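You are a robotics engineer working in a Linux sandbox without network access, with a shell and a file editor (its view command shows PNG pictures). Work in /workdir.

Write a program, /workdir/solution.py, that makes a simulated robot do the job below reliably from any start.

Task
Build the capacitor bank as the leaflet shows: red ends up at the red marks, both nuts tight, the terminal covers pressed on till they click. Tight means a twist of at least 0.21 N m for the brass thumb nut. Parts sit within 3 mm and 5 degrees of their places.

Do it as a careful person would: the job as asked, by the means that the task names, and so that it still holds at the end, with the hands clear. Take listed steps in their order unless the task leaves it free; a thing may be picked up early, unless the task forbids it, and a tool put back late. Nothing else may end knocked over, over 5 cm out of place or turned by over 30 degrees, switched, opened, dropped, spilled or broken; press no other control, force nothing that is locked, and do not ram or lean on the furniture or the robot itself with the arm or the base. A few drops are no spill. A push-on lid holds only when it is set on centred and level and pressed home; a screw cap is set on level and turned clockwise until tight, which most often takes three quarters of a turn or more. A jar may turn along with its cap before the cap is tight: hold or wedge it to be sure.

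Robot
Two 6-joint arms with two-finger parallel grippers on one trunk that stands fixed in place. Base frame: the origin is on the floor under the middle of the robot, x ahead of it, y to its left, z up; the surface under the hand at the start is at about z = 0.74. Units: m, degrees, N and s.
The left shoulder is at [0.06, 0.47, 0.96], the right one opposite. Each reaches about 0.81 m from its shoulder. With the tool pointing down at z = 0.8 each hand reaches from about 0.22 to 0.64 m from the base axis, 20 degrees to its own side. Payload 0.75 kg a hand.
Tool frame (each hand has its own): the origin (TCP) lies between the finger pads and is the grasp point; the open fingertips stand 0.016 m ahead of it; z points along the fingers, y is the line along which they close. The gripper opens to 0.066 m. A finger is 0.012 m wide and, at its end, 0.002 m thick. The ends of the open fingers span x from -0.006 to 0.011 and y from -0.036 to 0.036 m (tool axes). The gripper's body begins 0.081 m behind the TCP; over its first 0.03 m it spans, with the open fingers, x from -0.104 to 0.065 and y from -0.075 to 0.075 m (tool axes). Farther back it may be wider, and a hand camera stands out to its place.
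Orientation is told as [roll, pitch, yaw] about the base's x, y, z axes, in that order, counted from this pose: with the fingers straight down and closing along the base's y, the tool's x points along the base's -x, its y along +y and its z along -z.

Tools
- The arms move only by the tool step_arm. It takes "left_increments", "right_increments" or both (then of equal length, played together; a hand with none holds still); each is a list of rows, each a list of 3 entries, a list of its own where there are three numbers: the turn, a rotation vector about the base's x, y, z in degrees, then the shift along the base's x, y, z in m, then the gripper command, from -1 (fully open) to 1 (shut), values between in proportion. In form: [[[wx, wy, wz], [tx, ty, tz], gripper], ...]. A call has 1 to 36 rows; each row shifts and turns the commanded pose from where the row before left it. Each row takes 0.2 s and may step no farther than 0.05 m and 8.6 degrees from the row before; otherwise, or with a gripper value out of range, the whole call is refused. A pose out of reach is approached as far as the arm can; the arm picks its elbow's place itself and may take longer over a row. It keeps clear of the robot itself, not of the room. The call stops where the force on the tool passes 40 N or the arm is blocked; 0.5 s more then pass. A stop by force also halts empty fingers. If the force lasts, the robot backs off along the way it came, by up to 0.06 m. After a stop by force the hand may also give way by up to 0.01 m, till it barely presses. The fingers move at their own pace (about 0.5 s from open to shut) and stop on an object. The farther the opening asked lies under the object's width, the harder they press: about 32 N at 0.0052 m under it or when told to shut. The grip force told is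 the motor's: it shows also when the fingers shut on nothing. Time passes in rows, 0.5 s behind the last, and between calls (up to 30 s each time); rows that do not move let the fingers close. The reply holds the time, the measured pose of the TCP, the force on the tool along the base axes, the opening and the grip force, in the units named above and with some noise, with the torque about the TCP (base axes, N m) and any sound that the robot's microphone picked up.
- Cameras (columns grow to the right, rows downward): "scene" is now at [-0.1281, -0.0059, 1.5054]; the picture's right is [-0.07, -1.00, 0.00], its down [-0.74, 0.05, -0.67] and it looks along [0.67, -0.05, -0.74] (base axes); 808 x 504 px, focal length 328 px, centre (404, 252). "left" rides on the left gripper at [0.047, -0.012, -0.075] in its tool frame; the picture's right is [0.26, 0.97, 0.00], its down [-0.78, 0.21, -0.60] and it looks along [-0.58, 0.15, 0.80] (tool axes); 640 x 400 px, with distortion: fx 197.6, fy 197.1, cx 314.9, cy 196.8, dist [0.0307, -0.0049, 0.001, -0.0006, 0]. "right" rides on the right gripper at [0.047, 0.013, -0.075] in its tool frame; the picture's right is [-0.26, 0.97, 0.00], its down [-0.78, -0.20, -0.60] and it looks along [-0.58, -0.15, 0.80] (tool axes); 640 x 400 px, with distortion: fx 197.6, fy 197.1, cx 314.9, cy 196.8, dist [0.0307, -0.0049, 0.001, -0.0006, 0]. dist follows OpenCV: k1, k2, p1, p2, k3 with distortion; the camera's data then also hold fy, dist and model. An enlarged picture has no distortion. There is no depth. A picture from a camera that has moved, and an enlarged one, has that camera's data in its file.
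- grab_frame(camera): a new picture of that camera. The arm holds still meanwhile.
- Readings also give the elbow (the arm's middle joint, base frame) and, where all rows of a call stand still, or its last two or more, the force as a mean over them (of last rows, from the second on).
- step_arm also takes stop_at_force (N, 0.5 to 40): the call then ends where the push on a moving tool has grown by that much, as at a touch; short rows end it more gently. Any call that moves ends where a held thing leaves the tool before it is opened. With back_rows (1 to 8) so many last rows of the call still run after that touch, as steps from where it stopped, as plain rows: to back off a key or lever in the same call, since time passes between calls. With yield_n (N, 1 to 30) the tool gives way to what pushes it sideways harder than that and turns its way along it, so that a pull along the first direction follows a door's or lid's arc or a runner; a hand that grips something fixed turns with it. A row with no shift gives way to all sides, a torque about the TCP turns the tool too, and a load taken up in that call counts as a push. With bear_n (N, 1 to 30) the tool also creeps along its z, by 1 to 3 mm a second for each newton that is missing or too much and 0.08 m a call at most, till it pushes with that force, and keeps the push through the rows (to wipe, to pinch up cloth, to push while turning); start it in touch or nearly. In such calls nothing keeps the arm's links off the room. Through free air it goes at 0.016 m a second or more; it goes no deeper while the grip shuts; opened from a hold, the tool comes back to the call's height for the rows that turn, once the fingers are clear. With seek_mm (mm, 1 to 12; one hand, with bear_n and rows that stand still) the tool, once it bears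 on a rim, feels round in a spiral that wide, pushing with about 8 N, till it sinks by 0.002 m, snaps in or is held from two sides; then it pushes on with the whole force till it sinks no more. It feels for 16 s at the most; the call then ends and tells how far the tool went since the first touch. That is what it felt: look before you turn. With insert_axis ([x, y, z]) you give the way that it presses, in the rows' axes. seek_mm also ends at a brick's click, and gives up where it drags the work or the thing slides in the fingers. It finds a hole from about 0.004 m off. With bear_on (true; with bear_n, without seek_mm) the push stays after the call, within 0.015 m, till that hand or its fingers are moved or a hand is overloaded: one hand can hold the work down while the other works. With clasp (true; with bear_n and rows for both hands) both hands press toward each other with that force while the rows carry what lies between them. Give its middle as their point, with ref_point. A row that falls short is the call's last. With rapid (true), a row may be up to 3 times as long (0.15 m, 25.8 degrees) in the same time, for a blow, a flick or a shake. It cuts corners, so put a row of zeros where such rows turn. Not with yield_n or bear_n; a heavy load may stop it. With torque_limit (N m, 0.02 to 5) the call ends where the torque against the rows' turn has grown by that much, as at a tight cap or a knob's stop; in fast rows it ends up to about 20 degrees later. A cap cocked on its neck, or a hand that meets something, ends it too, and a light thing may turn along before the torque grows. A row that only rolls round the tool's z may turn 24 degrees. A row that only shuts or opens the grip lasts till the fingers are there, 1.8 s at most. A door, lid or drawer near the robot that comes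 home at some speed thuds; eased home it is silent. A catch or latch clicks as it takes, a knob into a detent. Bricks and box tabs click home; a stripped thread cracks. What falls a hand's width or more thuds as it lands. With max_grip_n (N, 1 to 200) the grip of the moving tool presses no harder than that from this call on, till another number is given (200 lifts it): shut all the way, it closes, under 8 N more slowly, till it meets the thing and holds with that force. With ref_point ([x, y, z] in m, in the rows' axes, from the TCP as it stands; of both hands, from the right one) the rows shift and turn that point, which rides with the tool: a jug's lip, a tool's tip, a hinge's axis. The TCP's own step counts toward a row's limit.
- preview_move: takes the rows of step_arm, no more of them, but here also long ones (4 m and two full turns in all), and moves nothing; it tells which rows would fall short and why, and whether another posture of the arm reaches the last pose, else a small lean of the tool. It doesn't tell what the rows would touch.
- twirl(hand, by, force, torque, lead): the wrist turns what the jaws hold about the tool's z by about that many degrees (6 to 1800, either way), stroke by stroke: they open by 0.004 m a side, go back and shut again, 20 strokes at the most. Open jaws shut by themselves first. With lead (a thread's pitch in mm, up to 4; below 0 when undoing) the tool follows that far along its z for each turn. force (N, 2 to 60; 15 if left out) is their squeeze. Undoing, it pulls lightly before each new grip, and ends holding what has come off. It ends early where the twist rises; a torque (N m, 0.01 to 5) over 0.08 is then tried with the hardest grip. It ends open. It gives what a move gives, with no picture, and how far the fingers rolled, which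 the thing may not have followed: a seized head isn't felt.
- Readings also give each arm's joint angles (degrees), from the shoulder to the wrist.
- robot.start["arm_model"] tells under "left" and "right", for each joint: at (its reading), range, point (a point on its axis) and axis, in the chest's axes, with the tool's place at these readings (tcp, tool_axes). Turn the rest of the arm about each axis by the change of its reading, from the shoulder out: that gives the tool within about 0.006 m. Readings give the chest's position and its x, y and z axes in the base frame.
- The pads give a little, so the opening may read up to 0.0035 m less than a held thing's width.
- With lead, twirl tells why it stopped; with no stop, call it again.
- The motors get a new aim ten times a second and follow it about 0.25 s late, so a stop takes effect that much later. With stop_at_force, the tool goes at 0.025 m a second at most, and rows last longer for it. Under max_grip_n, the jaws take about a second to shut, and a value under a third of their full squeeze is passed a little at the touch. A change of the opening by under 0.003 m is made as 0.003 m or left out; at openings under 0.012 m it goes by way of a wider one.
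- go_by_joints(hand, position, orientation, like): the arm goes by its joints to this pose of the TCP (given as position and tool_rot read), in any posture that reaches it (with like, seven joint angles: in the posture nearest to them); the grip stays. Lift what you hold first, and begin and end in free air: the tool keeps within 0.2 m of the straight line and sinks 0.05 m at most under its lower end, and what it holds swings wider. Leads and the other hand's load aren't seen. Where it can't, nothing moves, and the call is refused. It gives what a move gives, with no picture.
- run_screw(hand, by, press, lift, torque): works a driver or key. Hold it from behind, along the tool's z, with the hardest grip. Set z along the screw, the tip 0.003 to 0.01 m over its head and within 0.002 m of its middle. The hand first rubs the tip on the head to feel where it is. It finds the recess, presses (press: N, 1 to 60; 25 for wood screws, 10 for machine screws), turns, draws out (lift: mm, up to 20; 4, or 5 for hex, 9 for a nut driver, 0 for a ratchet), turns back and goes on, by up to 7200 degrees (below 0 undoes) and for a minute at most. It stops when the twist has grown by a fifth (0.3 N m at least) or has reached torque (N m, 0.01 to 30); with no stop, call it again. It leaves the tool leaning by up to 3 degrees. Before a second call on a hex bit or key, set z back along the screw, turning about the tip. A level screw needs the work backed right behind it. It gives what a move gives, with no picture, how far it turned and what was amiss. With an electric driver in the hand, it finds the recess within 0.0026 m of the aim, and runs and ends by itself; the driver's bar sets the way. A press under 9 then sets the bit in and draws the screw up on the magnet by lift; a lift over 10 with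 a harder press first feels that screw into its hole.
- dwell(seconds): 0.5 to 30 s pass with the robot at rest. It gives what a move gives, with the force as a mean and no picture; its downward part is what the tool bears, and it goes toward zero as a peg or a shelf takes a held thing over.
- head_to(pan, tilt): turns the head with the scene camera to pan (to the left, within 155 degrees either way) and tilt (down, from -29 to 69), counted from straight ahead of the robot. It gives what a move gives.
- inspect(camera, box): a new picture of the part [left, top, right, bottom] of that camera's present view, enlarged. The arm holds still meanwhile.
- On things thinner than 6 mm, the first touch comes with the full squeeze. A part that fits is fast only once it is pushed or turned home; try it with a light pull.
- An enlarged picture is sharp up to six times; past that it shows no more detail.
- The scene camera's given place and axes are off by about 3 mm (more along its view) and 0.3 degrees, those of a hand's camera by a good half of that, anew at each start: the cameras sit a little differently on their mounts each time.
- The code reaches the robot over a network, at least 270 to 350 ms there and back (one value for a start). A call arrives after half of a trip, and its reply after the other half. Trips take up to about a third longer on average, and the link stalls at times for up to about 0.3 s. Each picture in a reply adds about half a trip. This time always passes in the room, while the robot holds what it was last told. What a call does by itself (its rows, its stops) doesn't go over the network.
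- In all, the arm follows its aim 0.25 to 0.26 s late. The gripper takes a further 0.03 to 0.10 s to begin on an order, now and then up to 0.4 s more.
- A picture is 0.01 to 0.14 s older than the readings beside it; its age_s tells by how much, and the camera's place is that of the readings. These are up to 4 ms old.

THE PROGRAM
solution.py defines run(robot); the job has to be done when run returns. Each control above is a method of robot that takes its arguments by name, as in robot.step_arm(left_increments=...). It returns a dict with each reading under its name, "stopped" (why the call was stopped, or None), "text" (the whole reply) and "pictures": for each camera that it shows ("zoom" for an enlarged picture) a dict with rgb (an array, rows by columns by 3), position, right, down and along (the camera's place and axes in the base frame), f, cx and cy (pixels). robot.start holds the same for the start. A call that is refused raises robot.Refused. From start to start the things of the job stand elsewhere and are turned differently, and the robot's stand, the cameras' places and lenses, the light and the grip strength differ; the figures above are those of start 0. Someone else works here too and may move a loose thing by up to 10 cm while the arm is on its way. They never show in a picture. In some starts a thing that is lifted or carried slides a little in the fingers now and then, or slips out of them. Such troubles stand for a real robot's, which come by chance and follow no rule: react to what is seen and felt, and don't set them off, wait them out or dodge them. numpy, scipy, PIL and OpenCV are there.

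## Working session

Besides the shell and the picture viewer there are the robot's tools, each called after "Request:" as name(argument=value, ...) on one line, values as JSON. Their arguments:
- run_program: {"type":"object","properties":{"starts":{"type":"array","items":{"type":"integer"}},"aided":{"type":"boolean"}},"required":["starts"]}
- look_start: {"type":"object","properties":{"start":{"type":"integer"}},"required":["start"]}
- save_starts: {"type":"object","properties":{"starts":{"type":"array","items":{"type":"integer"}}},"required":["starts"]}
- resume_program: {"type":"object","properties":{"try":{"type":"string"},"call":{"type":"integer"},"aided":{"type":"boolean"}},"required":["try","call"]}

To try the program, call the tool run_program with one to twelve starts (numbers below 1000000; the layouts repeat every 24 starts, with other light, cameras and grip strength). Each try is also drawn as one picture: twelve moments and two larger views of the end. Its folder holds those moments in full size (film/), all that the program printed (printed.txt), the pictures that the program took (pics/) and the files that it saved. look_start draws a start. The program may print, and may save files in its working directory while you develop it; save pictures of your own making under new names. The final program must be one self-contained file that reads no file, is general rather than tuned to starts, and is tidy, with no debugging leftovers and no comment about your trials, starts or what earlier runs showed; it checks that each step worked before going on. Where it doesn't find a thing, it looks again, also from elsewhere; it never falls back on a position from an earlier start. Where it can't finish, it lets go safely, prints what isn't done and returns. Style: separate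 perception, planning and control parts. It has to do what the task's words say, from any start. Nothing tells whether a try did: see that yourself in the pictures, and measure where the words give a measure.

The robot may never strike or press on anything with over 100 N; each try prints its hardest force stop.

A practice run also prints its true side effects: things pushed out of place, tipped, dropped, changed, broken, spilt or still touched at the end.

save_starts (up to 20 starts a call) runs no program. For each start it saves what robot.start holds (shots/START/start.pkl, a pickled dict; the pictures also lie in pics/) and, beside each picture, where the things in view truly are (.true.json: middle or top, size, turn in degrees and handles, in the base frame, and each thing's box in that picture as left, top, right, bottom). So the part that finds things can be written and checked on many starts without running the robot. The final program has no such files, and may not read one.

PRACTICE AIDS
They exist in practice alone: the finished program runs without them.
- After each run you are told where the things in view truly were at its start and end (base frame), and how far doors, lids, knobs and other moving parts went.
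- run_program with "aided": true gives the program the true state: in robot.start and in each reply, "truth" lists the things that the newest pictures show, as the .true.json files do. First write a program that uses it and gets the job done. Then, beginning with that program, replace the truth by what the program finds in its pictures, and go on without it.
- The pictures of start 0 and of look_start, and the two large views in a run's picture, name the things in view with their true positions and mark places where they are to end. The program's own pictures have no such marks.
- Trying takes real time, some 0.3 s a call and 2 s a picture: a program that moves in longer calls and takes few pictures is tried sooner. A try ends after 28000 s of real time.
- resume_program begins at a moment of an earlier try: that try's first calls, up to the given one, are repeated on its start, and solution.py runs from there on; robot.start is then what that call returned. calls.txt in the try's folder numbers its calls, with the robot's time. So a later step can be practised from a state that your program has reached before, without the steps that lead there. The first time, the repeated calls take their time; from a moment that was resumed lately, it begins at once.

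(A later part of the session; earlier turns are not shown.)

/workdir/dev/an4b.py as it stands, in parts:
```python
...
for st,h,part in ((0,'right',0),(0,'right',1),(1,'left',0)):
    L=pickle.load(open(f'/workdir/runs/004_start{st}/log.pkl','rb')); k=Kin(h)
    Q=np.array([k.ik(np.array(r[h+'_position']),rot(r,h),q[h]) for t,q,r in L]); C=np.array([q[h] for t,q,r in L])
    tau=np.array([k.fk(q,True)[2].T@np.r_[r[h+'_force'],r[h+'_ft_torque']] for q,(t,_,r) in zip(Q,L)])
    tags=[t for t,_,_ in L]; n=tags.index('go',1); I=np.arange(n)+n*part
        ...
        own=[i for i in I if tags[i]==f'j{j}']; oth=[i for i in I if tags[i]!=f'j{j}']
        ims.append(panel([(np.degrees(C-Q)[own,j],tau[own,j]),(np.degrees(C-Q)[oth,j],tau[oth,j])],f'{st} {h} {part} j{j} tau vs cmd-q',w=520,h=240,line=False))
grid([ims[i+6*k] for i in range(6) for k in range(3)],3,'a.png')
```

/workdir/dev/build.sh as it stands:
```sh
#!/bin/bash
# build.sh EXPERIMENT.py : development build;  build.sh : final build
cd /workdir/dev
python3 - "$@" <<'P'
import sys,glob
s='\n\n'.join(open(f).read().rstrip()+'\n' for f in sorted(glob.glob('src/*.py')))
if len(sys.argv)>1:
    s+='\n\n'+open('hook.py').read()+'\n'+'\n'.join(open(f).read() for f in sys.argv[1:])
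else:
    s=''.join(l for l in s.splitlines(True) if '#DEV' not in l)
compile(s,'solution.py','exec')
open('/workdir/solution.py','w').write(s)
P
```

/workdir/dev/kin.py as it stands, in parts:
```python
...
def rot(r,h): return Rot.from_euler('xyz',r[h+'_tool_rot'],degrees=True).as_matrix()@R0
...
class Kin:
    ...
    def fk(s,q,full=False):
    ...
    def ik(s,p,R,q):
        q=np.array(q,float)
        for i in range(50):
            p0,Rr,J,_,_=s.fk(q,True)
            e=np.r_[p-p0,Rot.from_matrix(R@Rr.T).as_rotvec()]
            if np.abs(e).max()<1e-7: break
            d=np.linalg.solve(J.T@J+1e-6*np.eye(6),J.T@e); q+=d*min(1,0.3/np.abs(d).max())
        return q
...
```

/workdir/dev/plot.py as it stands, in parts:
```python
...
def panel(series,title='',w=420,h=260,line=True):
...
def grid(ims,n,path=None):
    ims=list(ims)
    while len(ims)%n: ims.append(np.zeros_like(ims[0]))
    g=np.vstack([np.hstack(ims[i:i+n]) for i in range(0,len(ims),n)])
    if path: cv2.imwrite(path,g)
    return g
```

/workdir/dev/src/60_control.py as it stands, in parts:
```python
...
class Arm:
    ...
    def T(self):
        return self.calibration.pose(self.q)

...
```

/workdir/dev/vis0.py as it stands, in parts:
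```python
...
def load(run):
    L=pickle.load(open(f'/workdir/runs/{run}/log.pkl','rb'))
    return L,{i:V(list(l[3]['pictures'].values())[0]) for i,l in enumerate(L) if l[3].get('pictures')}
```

View /workdir/dev/a.png

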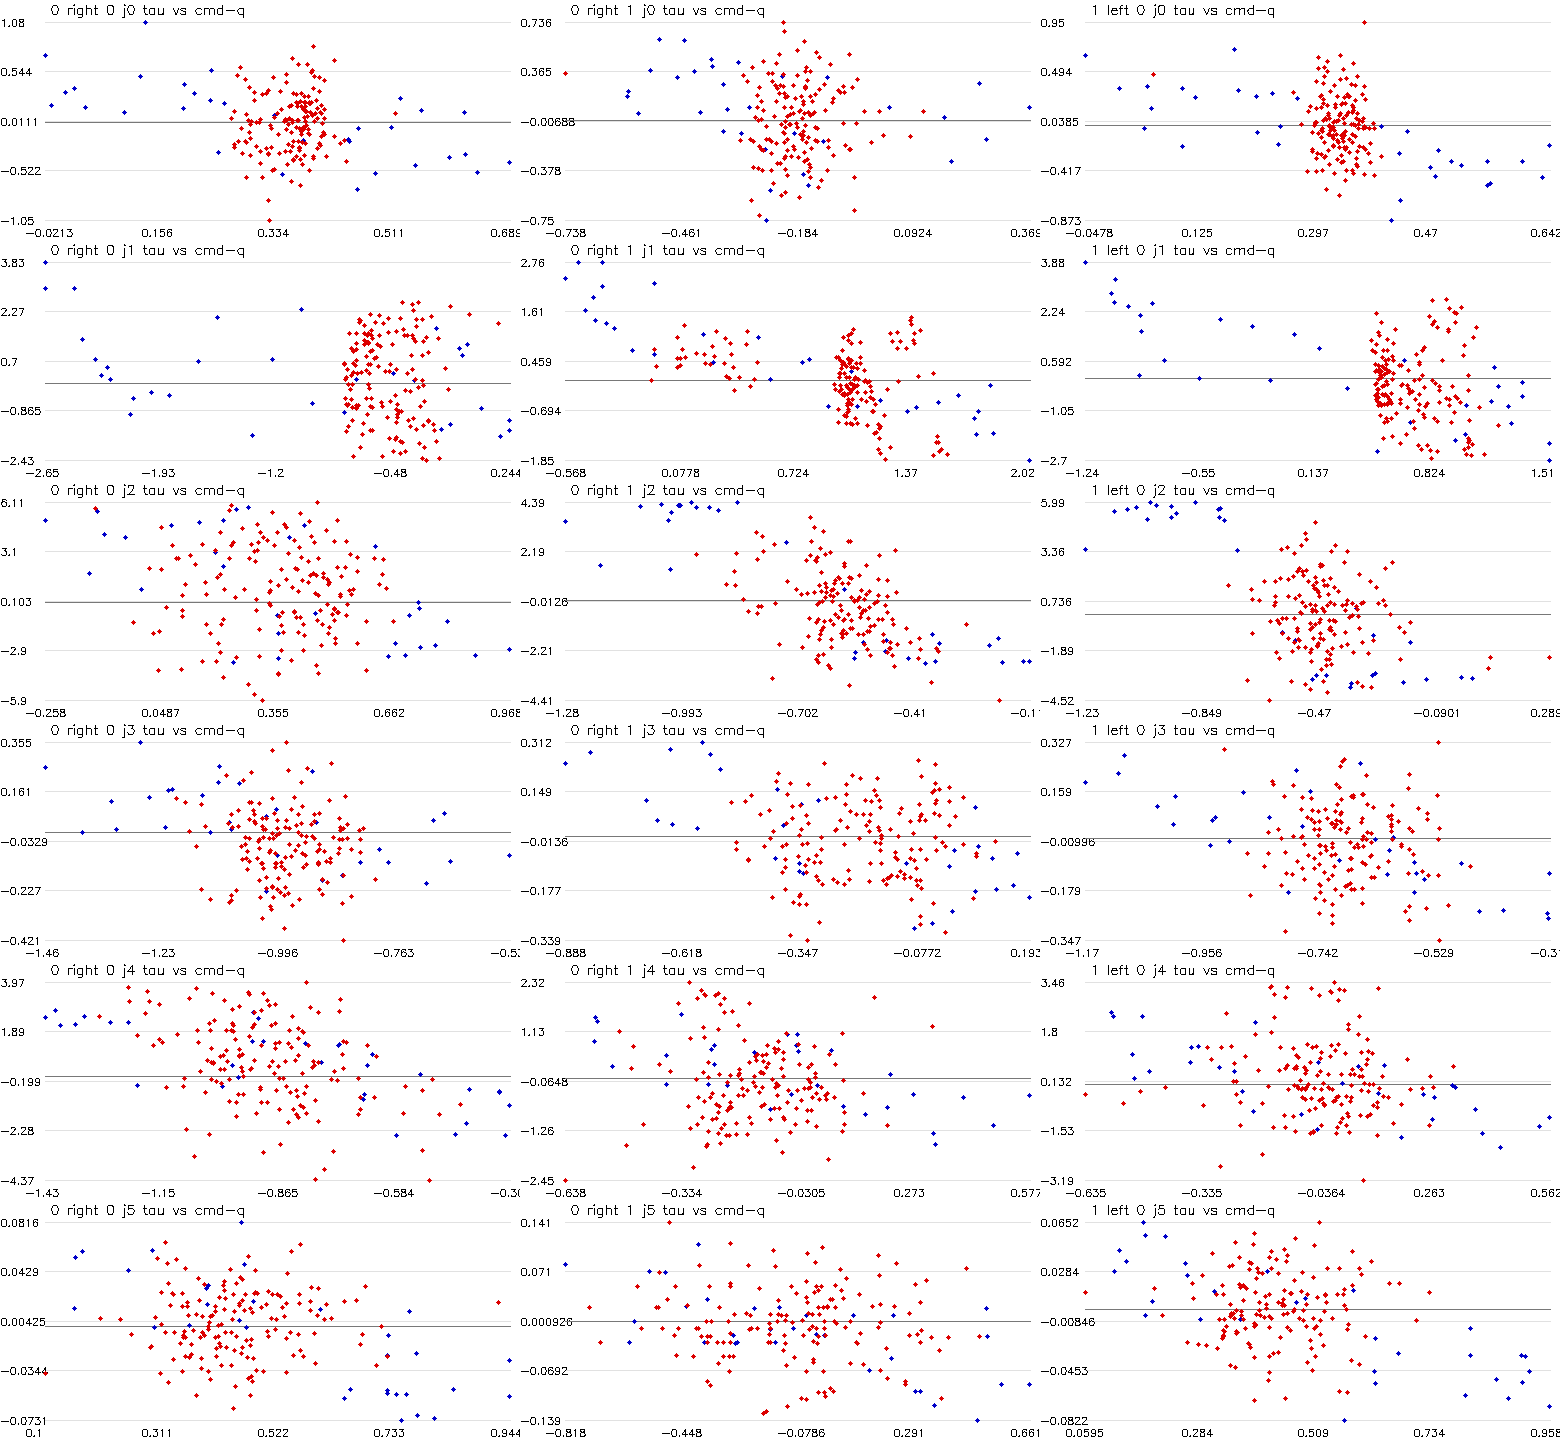

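```bash
cd /workdir/dev; cat > an4c.py <<'E'
import sys; sys.path.insert(0,'/workdir/dev')
from kin import *; from plot import *
import pickle
ims=[]; st,h=0,'right'
L=pickle.load(open(f'/workdir/runs/004_start{st}/log.pkl','rb')); k=Kin(h)
Q=np.array([k.ik(np.array(r[h+'_position']),rot(r,h),q[h]) for t,q,r in L]); C=np.array([q[h] for t,q,r in L])
tags=[t for t,_,_ in L]; n=tags.index('go',1)
tau=[]
for q,(t,_,r) in zip(Q,L):
    p,R,J,el,W=k.fk(q,True); F=np.array(r[h+'_force']); M=np.array(r[h+'_ft_torque']); tau.append(np.r_[J[:3,:3].T@F,J[3:,3:].T@M])
tau=np.array(tau)
for j in range(6):
    ims.append(panel([(np.arange(n),tau[:n,j])],f'j{j} tau',w=900,h=200)); ims.append(panel([(np.arange(n),np.degrees(C-Q)[:n,j])],f'j{j} cmd-q',w=900,h=200))
grid(ims,2,'a.png')
np.set_printoptions(precision=2,suppress=True,linewidth=200,sign=' ',floatmode='fixed')
for i in range(2*n,2*n+18): print(tags[i].ljust(5),np.degrees(C-Q)[i],tau[i],L[i][2]['t'])
E
python3 an4c.py
```

```text
far   [-0.23  0.29 -0.30  1.02 -0.19 -0.92] [-0.14  1.48  4.95  0.04 -0.03  0.01] 419.1
stay  [-0.25  0.28 -0.24  0.97 -0.17 -1.23] [-0.23  0.80  3.96 -0.05  0.13 -0.07] 420.2
stay  [-0.33  0.25 -0.06  1.11 -0.25 -1.38] [-0.01  0.00  2.67 -0.09  0.08 -0.10] 422.8
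far   [ 0.29 -0.58  0.01 -1.14 -0.43  0.57] [ 0.13 -0.35 -4.68  0.07  0.09  0.04] 426.3
stay  [ 0.30 -0.45 -0.15 -1.15 -0.41  0.69] [ 0.15 -0.30 -4.52  0.04  0.25  0.05] 427.3
stay  [ 0.28 -0.43 -0.19 -1.08 -0.46  0.52] [ 0.08  0.02 -3.66  0.08  0.25  0.07] 430.0
far   [-0.17  1.39 -1.58 -0.16  0.26  0.26] [ 0.75  0.57  4.06 -0.12  0.35 -0.08] 432.2
stay  [-0.13  1.38 -1.56 -0.28  0.35  0.30] [ 0.83  0.44  3.88 -0.13  0.34 -0.09] 433.3
stay  [-0.08  1.28 -1.41 -0.28  0.38  0.36] [ 0.56 -0.10  2.64 -0.14  0.28 -0.13] 435.9
far   [ 0.28  0.68 -0.85 -0.72 -0.04 -0.05] [ 1.16  1.15  4.68 -0.07 -0.28  0.02] 438.2
stay  [ 0.25  0.67 -0.76 -0.64 -0.07 -0.06] [ 1.19  0.93  4.51 -0.11 -0.29 -0.04] 439.2
stay  [ 0.24  0.62 -0.61 -0.70 -0.10 -0.05] [ 0.99  0.25  3.10 -0.07 -0.25 -0.03] 441.9
far   [ 0.16 -0.62  0.54 -0.15 -0.55  0.15] [-0.93 -0.52 -4.63  0.04  0.34  0.01] 445.1
stay  [ 0.14 -0.55  0.43 -0.09 -0.43  0.12] [-0.61 -0.32 -3.99  0.03  0.32  0.01] 446.2
stay  [ 0.04 -0.54  0.38  0.08 -0.41 -0.08] [-0.34 -0.06 -3.50  0.04  0.30 -0.01] 448.9
far   [ 0.74  0.64 -0.98 -1.30  0.02  0.46] [ 0.37  1.51  5.46  0.12 -0.28  0.09] 453.3
stay  [ 0.70  0.43 -0.63 -1.30 -0.13  0.50] [ 0.27  1.00  4.58  0.11 -0.25  0.07] 454.4
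stay  [ 0.71  0.40 -0.52 -1.37 -0.14  0.53] [-0.19  1.01  3.85  0.08 -0.25  0.06] 457.0
```

View /workdir/dev/a.png

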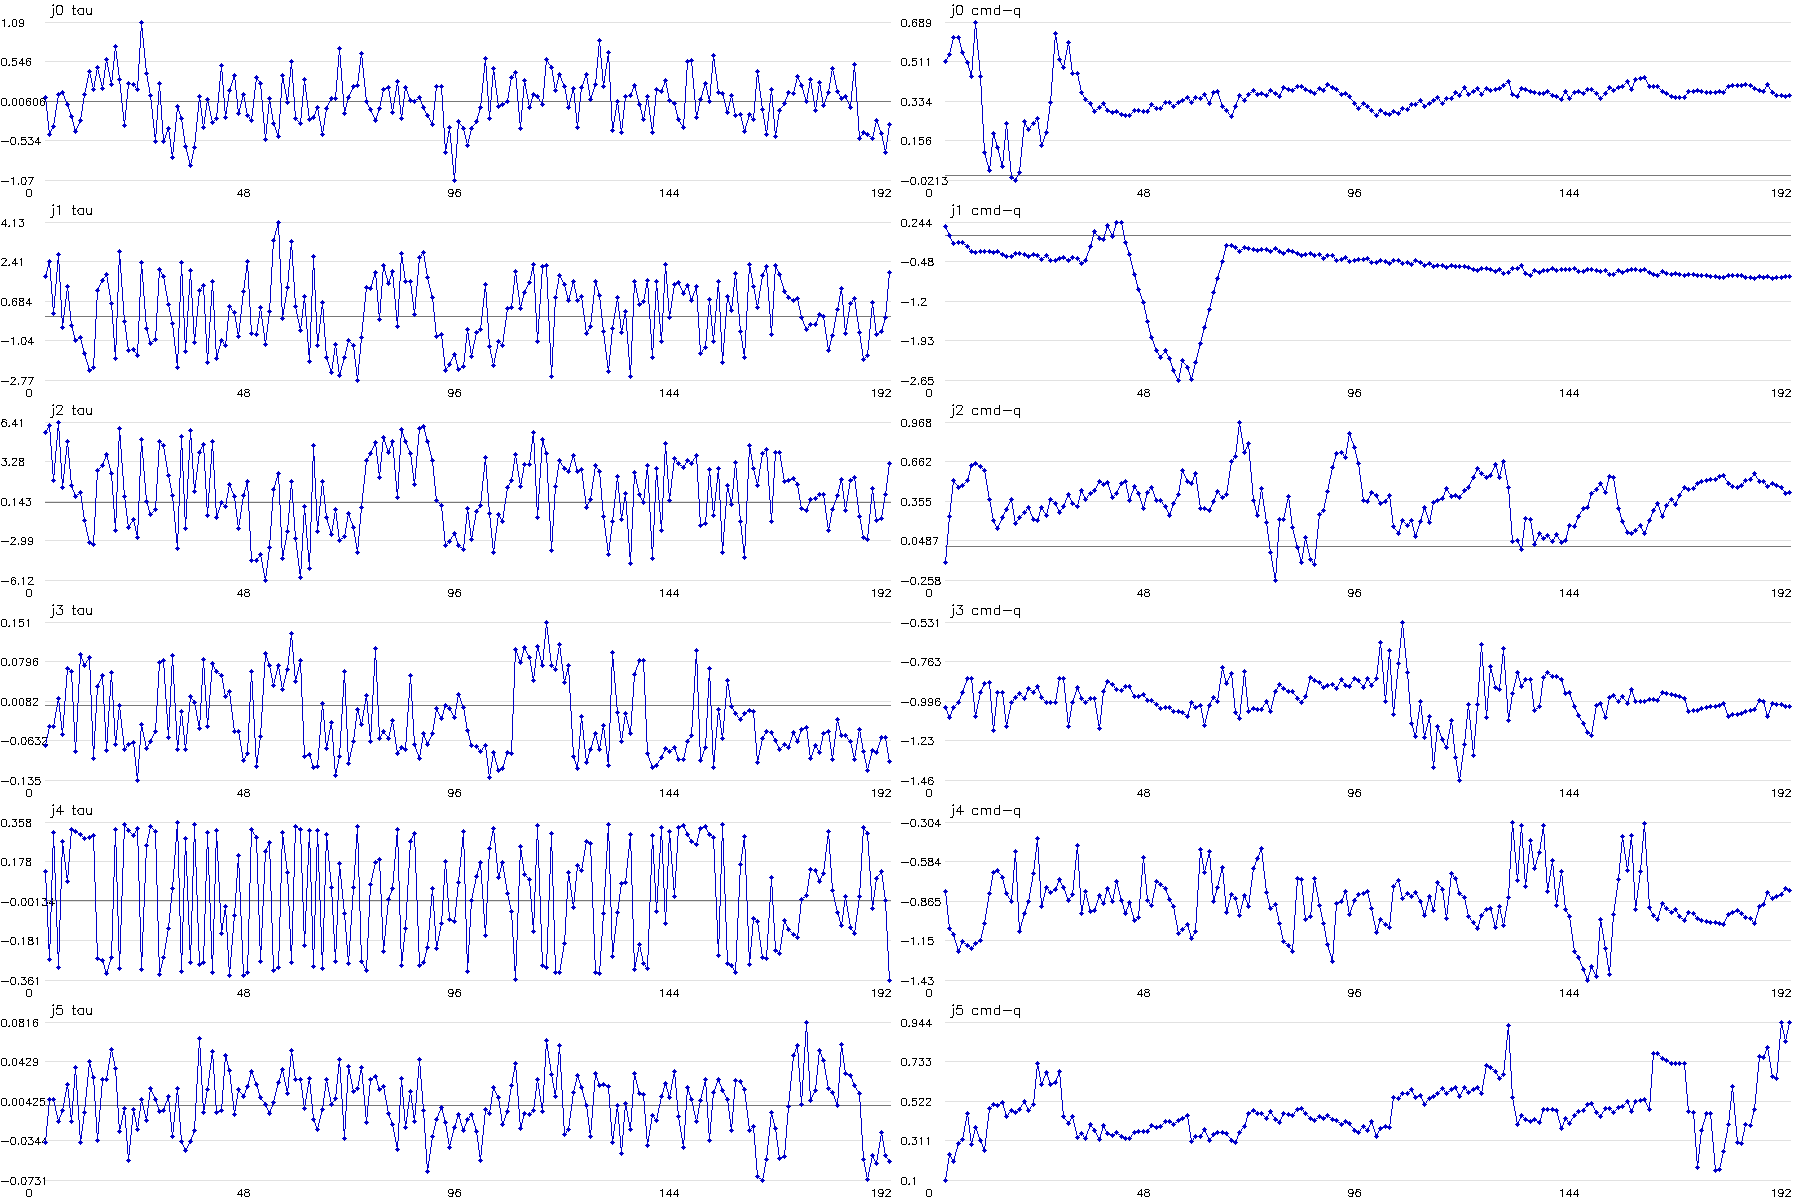

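```bash
cd /workdir; ls; ls dev dev/src; cat build.sh; cat dev/src/00_head.py dev/src/10_shapes.py dev/src/15_parts.py
```

```text
dev
pics
runs
shots
solution.py
start0
dev:
B0.pkl
B1.pkl
a.png
an1.py
an2.py
an3.py
an4.py
an4b.py
an4c.py
an6.pkl
an6.py
an6b.py
an6c.py
build.sh
bundle.py
cal0.py
cal1.py
cal2.py
exp1.py
exp2.py
exp3.py
exp4.py
fing.py
fing2.py
g0.png
g1.png
g2.png
g3.png
g4.png
hold.py
hook.py
kin.py
leaf.py
ls5.py
mock.py
ov0.py
parts0.py
parts1.py
plot.py
sheet.py
sheet0.png
sheet10.png
simple.py
src
stats.py
tools.py
tri.py
truth.txt
vis0.py

dev/src:
00_head.py
10_shapes.py
15_parts.py
20_vision.py
40_arm.py
60_control.py
"""Builds the capacitor bank of the leaflet with two arms.

The file has five parts: geometry, the shapes of the parts, perception, planning and control.
Lengths are in metres and angles in radians, except in the shape tables, which are in millimetres.
"""
import itertools

import cv2
import numpy as np
from scipy.spatial import ConvexHull
from scipy.spatial.transform import Rotation

cv2.setNumThreads(1)

# ======================================================================================
# Geometry
# ======================================================================================

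MM = 1e-3
DEG = np.pi / 180
X, Y, Z = np.eye(3)


def unit(v):
    v = np.asarray(v, float)
    return v / np.maximum(np.linalg.norm(v, axis=-1, keepdims=True), 1e-12)


def size(v):
    return float(np.linalg.norm(v))


def turn(rotvec):
    return Rotation.from_rotvec(rotvec).as_matrix()


def rotvec(R):
    return Rotation.from_matrix(R).as_rotvec()


def swing(a, b):
    """The least rotation that takes direction a to direction b."""
    axis = np.cross(a, b)
    if size(axis) < 1e-9:
        axis = np.cross(a, X if abs(unit(a)[0]) < 0.9 else Y) * 1e-9
    return turn(unit(axis) * np.arctan2(size(axis), np.dot(a, b)))


def angle(a, b):
    return float(np.arctan2(size(np.cross(a, b)), np.dot(a, b)))


def pose(p=(0, 0, 0), R=None):
    T = np.eye(4)
    T[:3, 3] = p
    if R is not None:
        T[:3, :3] = R
    return T


def inverse(T):
    return pose(-T[:3, :3].T @ T[:3, 3], T[:3, :3].T)


def carry(T, points):
    return np.asarray(points) @ T[:3, :3].T + T[:3, 3]


def shifted(T, shift):
    return pose(T[:3, 3] + shift, T[:3, :3])


def turned(T, R, pivot):
    return pose(pivot + R @ (T[:3, 3] - pivot), R @ T[:3, :3])


def nudged(T, twist):
    """T after a twist: a shift, then a rotation vector about T's origin, both in base axes."""
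    return pose(T[:3, 3] + twist[:3], turn(twist[3:]) @ T[:3, :3])


def twist_between(A, B):
    return np.r_[B[:3, 3] - A[:3, 3], rotvec(B[:3, :3] @ A[:3, :3].T)]


def slack(shift_mm, turn_deg, axes=None):
    """How far a pose may be off, as columns of twists (one standard deviation each)."""
    spread = np.r_[np.ones(3) * shift_mm * MM, np.ones(3) * turn_deg * DEG]
    basis = np.kron(np.eye(2), np.eye(3) if axes is None else axes) * spread
    return basis[:, spread > 0]




def covariance(basis):
    return basis @ basis.T
# ======================================================================================
# Shapes of the parts (millimetres)
# ======================================================================================

# The colour qualities by which an edge is told from its background.
PALE, DARK, RED, BLUE, GREEN, BRASS, STEEL = range(7)
NONE = -1
TELLING = [BLUE, RED, GREEN, BRASS, DARK, STEEL, PALE, NONE]   # of two tints that meet, the earlier tells more


class Drum:
    """An upright solid cylinder."""

    def __init__(self, x, y, radius, low, high):
        self.centre = np.array([x, y]) * MM
        self.radius, self.low, self.high = radius * MM, low * MM, high * MM

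    def blocks(self, start, ray):
        flat, run = start[:, :2] - self.centre, ray[:, :2]
        a, b = (run * run).sum(1) + 1e-15, (flat * run).sum(1)
        root = b * b - a * ((flat * flat).sum(1) - self.radius ** 2)
        half = np.sqrt(np.maximum(root, 0))
        rise = np.where(np.abs(ray[:, 2]) < 1e-9, 1e-9, ray[:, 2])
        ends = (np.array([[self.low], [self.high]]) - start[:, 2]) / rise
        enter = np.maximum(np.maximum((-b - half) / a, ends.min(0)), 0)
        leave = np.minimum(np.minimum((-b + half) / a, ends.max(0)), 1)
        return (root > 0) & (enter < leave)

    def distance(self, points):
        side = np.linalg.norm(points[..., :2] - self.centre, axis=-1) - self.radius
        end = np.maximum(self.low - points[..., 2], points[..., 2] - self.high)
        return np.hypot(np.maximum(side, 0), np.maximum(end, 0)) + np.minimum(np.maximum(side, end), 0)


class Hull:
    """A convex solid, which may have upright round holes (x, y, radius)."""

    def __init__(self, corners, holes=(), margin=0.0):
        self.corners = np.array(corners, float) * MM
        self.planes = np.unique(ConvexHull(self.corners).equations.round(7), axis=0)
        self.planes[:, 3] -= margin * MM
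        self.holes = np.array(holes, float).reshape(-1, 3) * MM

    def blocks(self, start, ray):
        height = start @ self.planes[:, :3].T + self.planes[:, 3]
        rate = ray @ self.planes[:, :3].T
        at = -height / np.where(np.abs(rate) < 1e-12, 1e-12, rate)
        enter = np.where(rate <= -1e-12, at, 0).max(1).clip(0)
        leave = np.where(rate > -1e-12, at, 1).min(1).clip(None, 1)
        hit = enter < leave
        for x, y, radius in self.holes:
            ends = [start[:, :2] + t[:, None] * ray[:, :2] - (x, y) for t in (enter, leave)]
            hit &= np.linalg.norm(ends, axis=2).max(0) > radius
        return hit

    def distance(self, points):
        return (points @ self.planes[:, :3].T + self.planes[:, 3]).max(-1)


def box(xs, ys, zs, holes=(), margin=0.0):
    return Hull(list(itertools.product(xs, ys, zs)), holes, margin)


def rectangle(x, y, half_x, half_y, corner=0.0, step=3.0):
    """Samples of an outline: places, outward normals and lengths."""
    rows = []
    for normal in np.array([[1.0, 0], [0, 1], [-1, 0], [0, -1]]):
        along = np.array([-normal[1], normal[0]])
        out, half = (half_x, half_y - corner) if normal[0] else (half_y, half_x - corner)
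        count = max(1, round(2 * half / step))
        for s in (np.arange(count) + 0.5) / count * 2 - 1:
            rows.append([*((x, y) + normal * out + along * s * half), *normal, 2 * half / count])
        if corner:
            slant = unit(normal + along)
            rows.append([*((x, y) + normal * (out - corner) + along * half + slant * corner), *slant, corner])
    return np.array(rows)


def circle(x, y, radius, step=3.0, hole=False):
    count = max(16, round(2 * np.pi * radius / step))
    around = np.arange(count) * 2 * np.pi / count
    radial = np.c_[np.cos(around), np.sin(around)]
    return np.c_[(x, y) + radius * radial, -radial if hole else radial, np.full(count, 2 * np.pi * radius / count)]


class Shape:
    """The edges, round flanks and solids of a part, in its own frame."""

    def __init__(self):
        self.edges = np.zeros((0, 22))
        self.flanks = []
        self.solids = []

    def add_edge(self, outline, z, first, second, crease=NONE):
        """An edge between two faces, each given as (normal, way into the face, tint).

        The directions are (outward, upward) pairs. Where both faces show, the first has more of the crease's tint.
        """
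        count = len(outline)
        out = np.c_[outline[:, 2:4], np.zeros(count)]
        directions = [d[0] * out + d[1] * Z for face in (first, second) for d in face[:2]]
        rows = np.c_[outline[:, :2] * MM, np.full(count, z * MM), np.cross(Z, out), np.hstack(directions),
                     np.tile([first[2], second[2], crease], (count, 1)), outline[:, 4] * MM]
        self.edges = np.vstack([self.edges, rows])

    def add_paint(self, outline, z, tint):
        self.add_edge(outline, z, ((0, 1), (-1, 0), tint), ((0, 1), (1, 0), NONE), tint)

    def add_plate(self, half_x, half_y, corner, low, high, tint, holes=(), step=3.0, crease=PALE, foot=None):
        foot = tint if foot is None else foot
        for outline in [rectangle(0, 0, half_x, half_y, corner, step)] + [circle(*h, step, True) for h in holes]:
            self.add_edge(outline, high, ((0, 1), (-1, 0), tint), ((1, 0), (0, -1), foot), crease)
            self.add_edge(outline, low, ((0, -1), (-1, 0), tint), ((1, 0), (0, 1), foot))
        self.solids.append(box((-half_x, half_x), (-half_y, half_y), (low, high), holes))
        return self

    def add_lathe(self, profile, y=0.0, step=3.0):
        """A round body. The profile runs upward as (radius, z, tint of the face that begins there)."""
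        faces = []
        for (r0, z0, tint), (r1, z1, _) in zip(profile, profile[1:]):
            run = unit([r1 - r0, z1 - z0])
            faces.append(((run[1], -run[0]), run, tint))
            if z1 > z0:
                self.solids.append(Drum(0, y, min(r0, r1), z0, z1))
            if r0 == r1 and z1 - z0 > 2.5 and tint != NONE:
                self.flanks.append((y * MM, r0 * MM, z0 * MM, z1 * MM, tint, step * MM))
        for (radius, z, _), below, above in zip(profile[1:], faces, faces[1:]):
            pair = sorted([(below[0], -below[1], below[2]), above], key=lambda face: TELLING.index(face[2]))
            crease = pair[0][2] if pair[0][2] != pair[1][2] else NONE
            self.add_edge(circle(0, y, radius, step), z, *pair, crease)
        return self

    def outline(self, eye):
        """The edges that face a camera at eye: places, tangents, ways into the part, tints and lengths."""
        e = self.edges
        sight = unit(eye - e[:, :3])
        first, second = (e[:, 6:9] * sight).sum(1), (e[:, 12:15] * sight).sum(1)
        tint = np.where(first > 0, np.where(second > 0, e[:, 20], e[:, 18]), np.where(second > 0, e[:, 19], NONE))
        lift = unit(e[:, 6:9] + e[:, 12:15])
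        flatter = np.where((first > second)[:, None], e[:, 9:12], -e[:, 15:18])
        inward = np.where((np.minimum(first, second) > 0)[:, None], flatter, -lift)
        rows = [np.c_[e[:, :6], inward, lift, tint, e[:, 21]][tint != NONE]]
        for y, radius, low, high, tint, step in self.flanks:
            away = eye[:2] - (0, y)
            if size(away) > radius * 1.05:
                count = max(2, round((high - low) / step))
                for side in (-1, 1):
                    around = np.arctan2(away[1], away[0]) + side * np.arccos(radius / size(away))
                    out = np.array([np.cos(around), np.sin(around), 0])
                    row = np.tile(np.r_[radius * out + y * Y, Z, -out, out, tint, (high - low) / count], (count, 1))
                    row[:, 2] = low + (np.arange(count) + 0.5) / count * (high - low)
                    rows.append(row)
        return np.vstack(rows)
# The holder's frame: origin on its floor, y along the row of cells toward the red end, z up.
SLOTS = [130 - 52 * k for k in range(6)]
POSTS = (184, -184)
POST_TOP = 118


def holder_shape():
    shape = Shape().add_plate(37.2, 204.3, 5, -14, 0, DARK, step=8, crease=NONE, foot=NONE)
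    for side in (-1, 1):
        for y in POSTS:
            shape.add_paint(rectangle(25 * side, y, 8.2, 16.2), 0, RED if y > 0 else PALE)
        for y in SLOTS[0::2]:
            long, short = rectangle(33 * side, y, 1.4, 8.2, step=2), rectangle(33 * side, y, 4.5, 1.4, step=1.5)
            shape.add_paint(long[np.abs(long[:, 1] - y) > 2.5], 0, RED)
            shape.add_paint(short[np.abs(short[:, 0] - 33 * side) > 2.5], 0, RED)
        for y in SLOTS[1::2]:
            shape.add_paint(rectangle(33 * side, y, 1.4, 8.2, step=2), 0, PALE)
        shape.solids += [box((21 * side, 28 * side), (y - 11, y + 11), (0, 15)) for y in SLOTS]
    for y in POSTS:
        shape.add_lathe([(8.8, 0, DARK), (8.8, 64, DARK), (3.9, 64, STEEL), (3.9, POST_TOP - 2, STEEL),
                         (2, POST_TOP, STEEL), (0, POST_TOP, NONE)], y)
    return shape


def cell_shape():
    """Origin in the middle, z toward the red end."""
    return Shape().add_lathe([
        (0, -44, STEEL), (6, -44, STEEL), (6, -40, STEEL), (13, -40, STEEL), (13, -38, STEEL), (21.2, -38, STEEL),
        (22.9, -36.2, STEEL), (22.9, -25.9, BLUE), (22.9, 25.9, RED), (22.9, 36.2, RED), (21.2, 38, RED),
        (13, 38, STEEL), (13, 40, STEEL), (6, 40, STEEL), (6, 44, STEEL), (0, 44, NONE)])


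def terminal_shape(tint):
    return Shape().add_lathe([(0, 0, BRASS), (13.8, 0, BRASS), (13.8, 4.5, BRASS), (13, 5, BRASS), (8.85, 5, tint),
                              (8.85, 15.6, tint), (6.85, 17.6, tint), (3.9, 17.6, BRASS), (3.9, 31.5, BRASS),
                              (2, 33.3, BRASS), (0, 33.3, NONE)], step=2)


def cover_shape(tint):
    return Shape().add_lathe([(0, 0, tint), (10, 0, tint), (10, 17, tint), (8.75, 20.8, tint), (0, 20.8, NONE)], step=2)


def finger_shape(side):
    """One finger in the tool's frame, with the hand shut."""
    shape = Shape()
    blade = [(6, 0, 18), (-6, 0, 18), (6, 2.5, 18), (-6, 2.5, 18), (18, 7, -36), (22, 19.5, -38), (-33, 10, -54),
             (-33, 26, -54), (20, 8, -59), (20, 26, -59)]
    knuckle = [(x, y, z) for x, z in [(18, -36), (24, -42), (26, -51), (23, -57), (0, -57)] for y in (8, 26)]
    root = itertools.product((-23, 21), (8, 26), (-57, -90))
    shape.solids = [Hull(np.array(list(corners)) * (1, side, 1), margin=1.0) for corners in (blade, knuckle, root)]
    return shape


def hand_shape():
    shape = Shape()
    shape.solids = [box((-104, 65), (-75, 75), (-111, -81)), box((-60, 45), (-40, 40), (-230, -111)),
                    box((38, 65), (-25, 25), (-81, -64))]
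    return shape


POST_HOLES = [(0, y, 4.7) for y in POSTS]
SHAPES = {
    "holder": holder_shape(),
    "cell": cell_shape(),
    "link": Shape().add_plate(11.9, 39, 3, -2.5, 2.5, STEEL, [(0, 26, 6.8), (0, -26, 6.8)], crease=STEEL, foot=NONE),
    "spacer": Shape().add_plate(29, 198, 4, -3, 3, PALE, [(0, y, 23.7) for y in SLOTS] + POST_HOLES, 5, foot=NONE),
    "bar": Shape().add_plate(17, 198, 4, -5, 5, GREEN, [(0, 130, 10.5), (0, -130, 10.5)] + POST_HOLES, 5),
    "red terminal": terminal_shape(RED),
    "white terminal": terminal_shape(STEEL),
    "nut": Shape().add_lathe([(0, 0, NONE), (8, 0, NONE), (8, 3.8, NONE), (13.55, 3.8, BRASS), (13.55, 13, BRASS),
                              (4.3, 13, STEEL), (0, 13, NONE)], step=2),
    "red cover": cover_shape(RED),
    "black cover": cover_shape(DARK),
}
FINGERS = {side: finger_shape(side) for side in (-1, 1)}
HAND = hand_shape()cat: build.sh: No such file or directory
```

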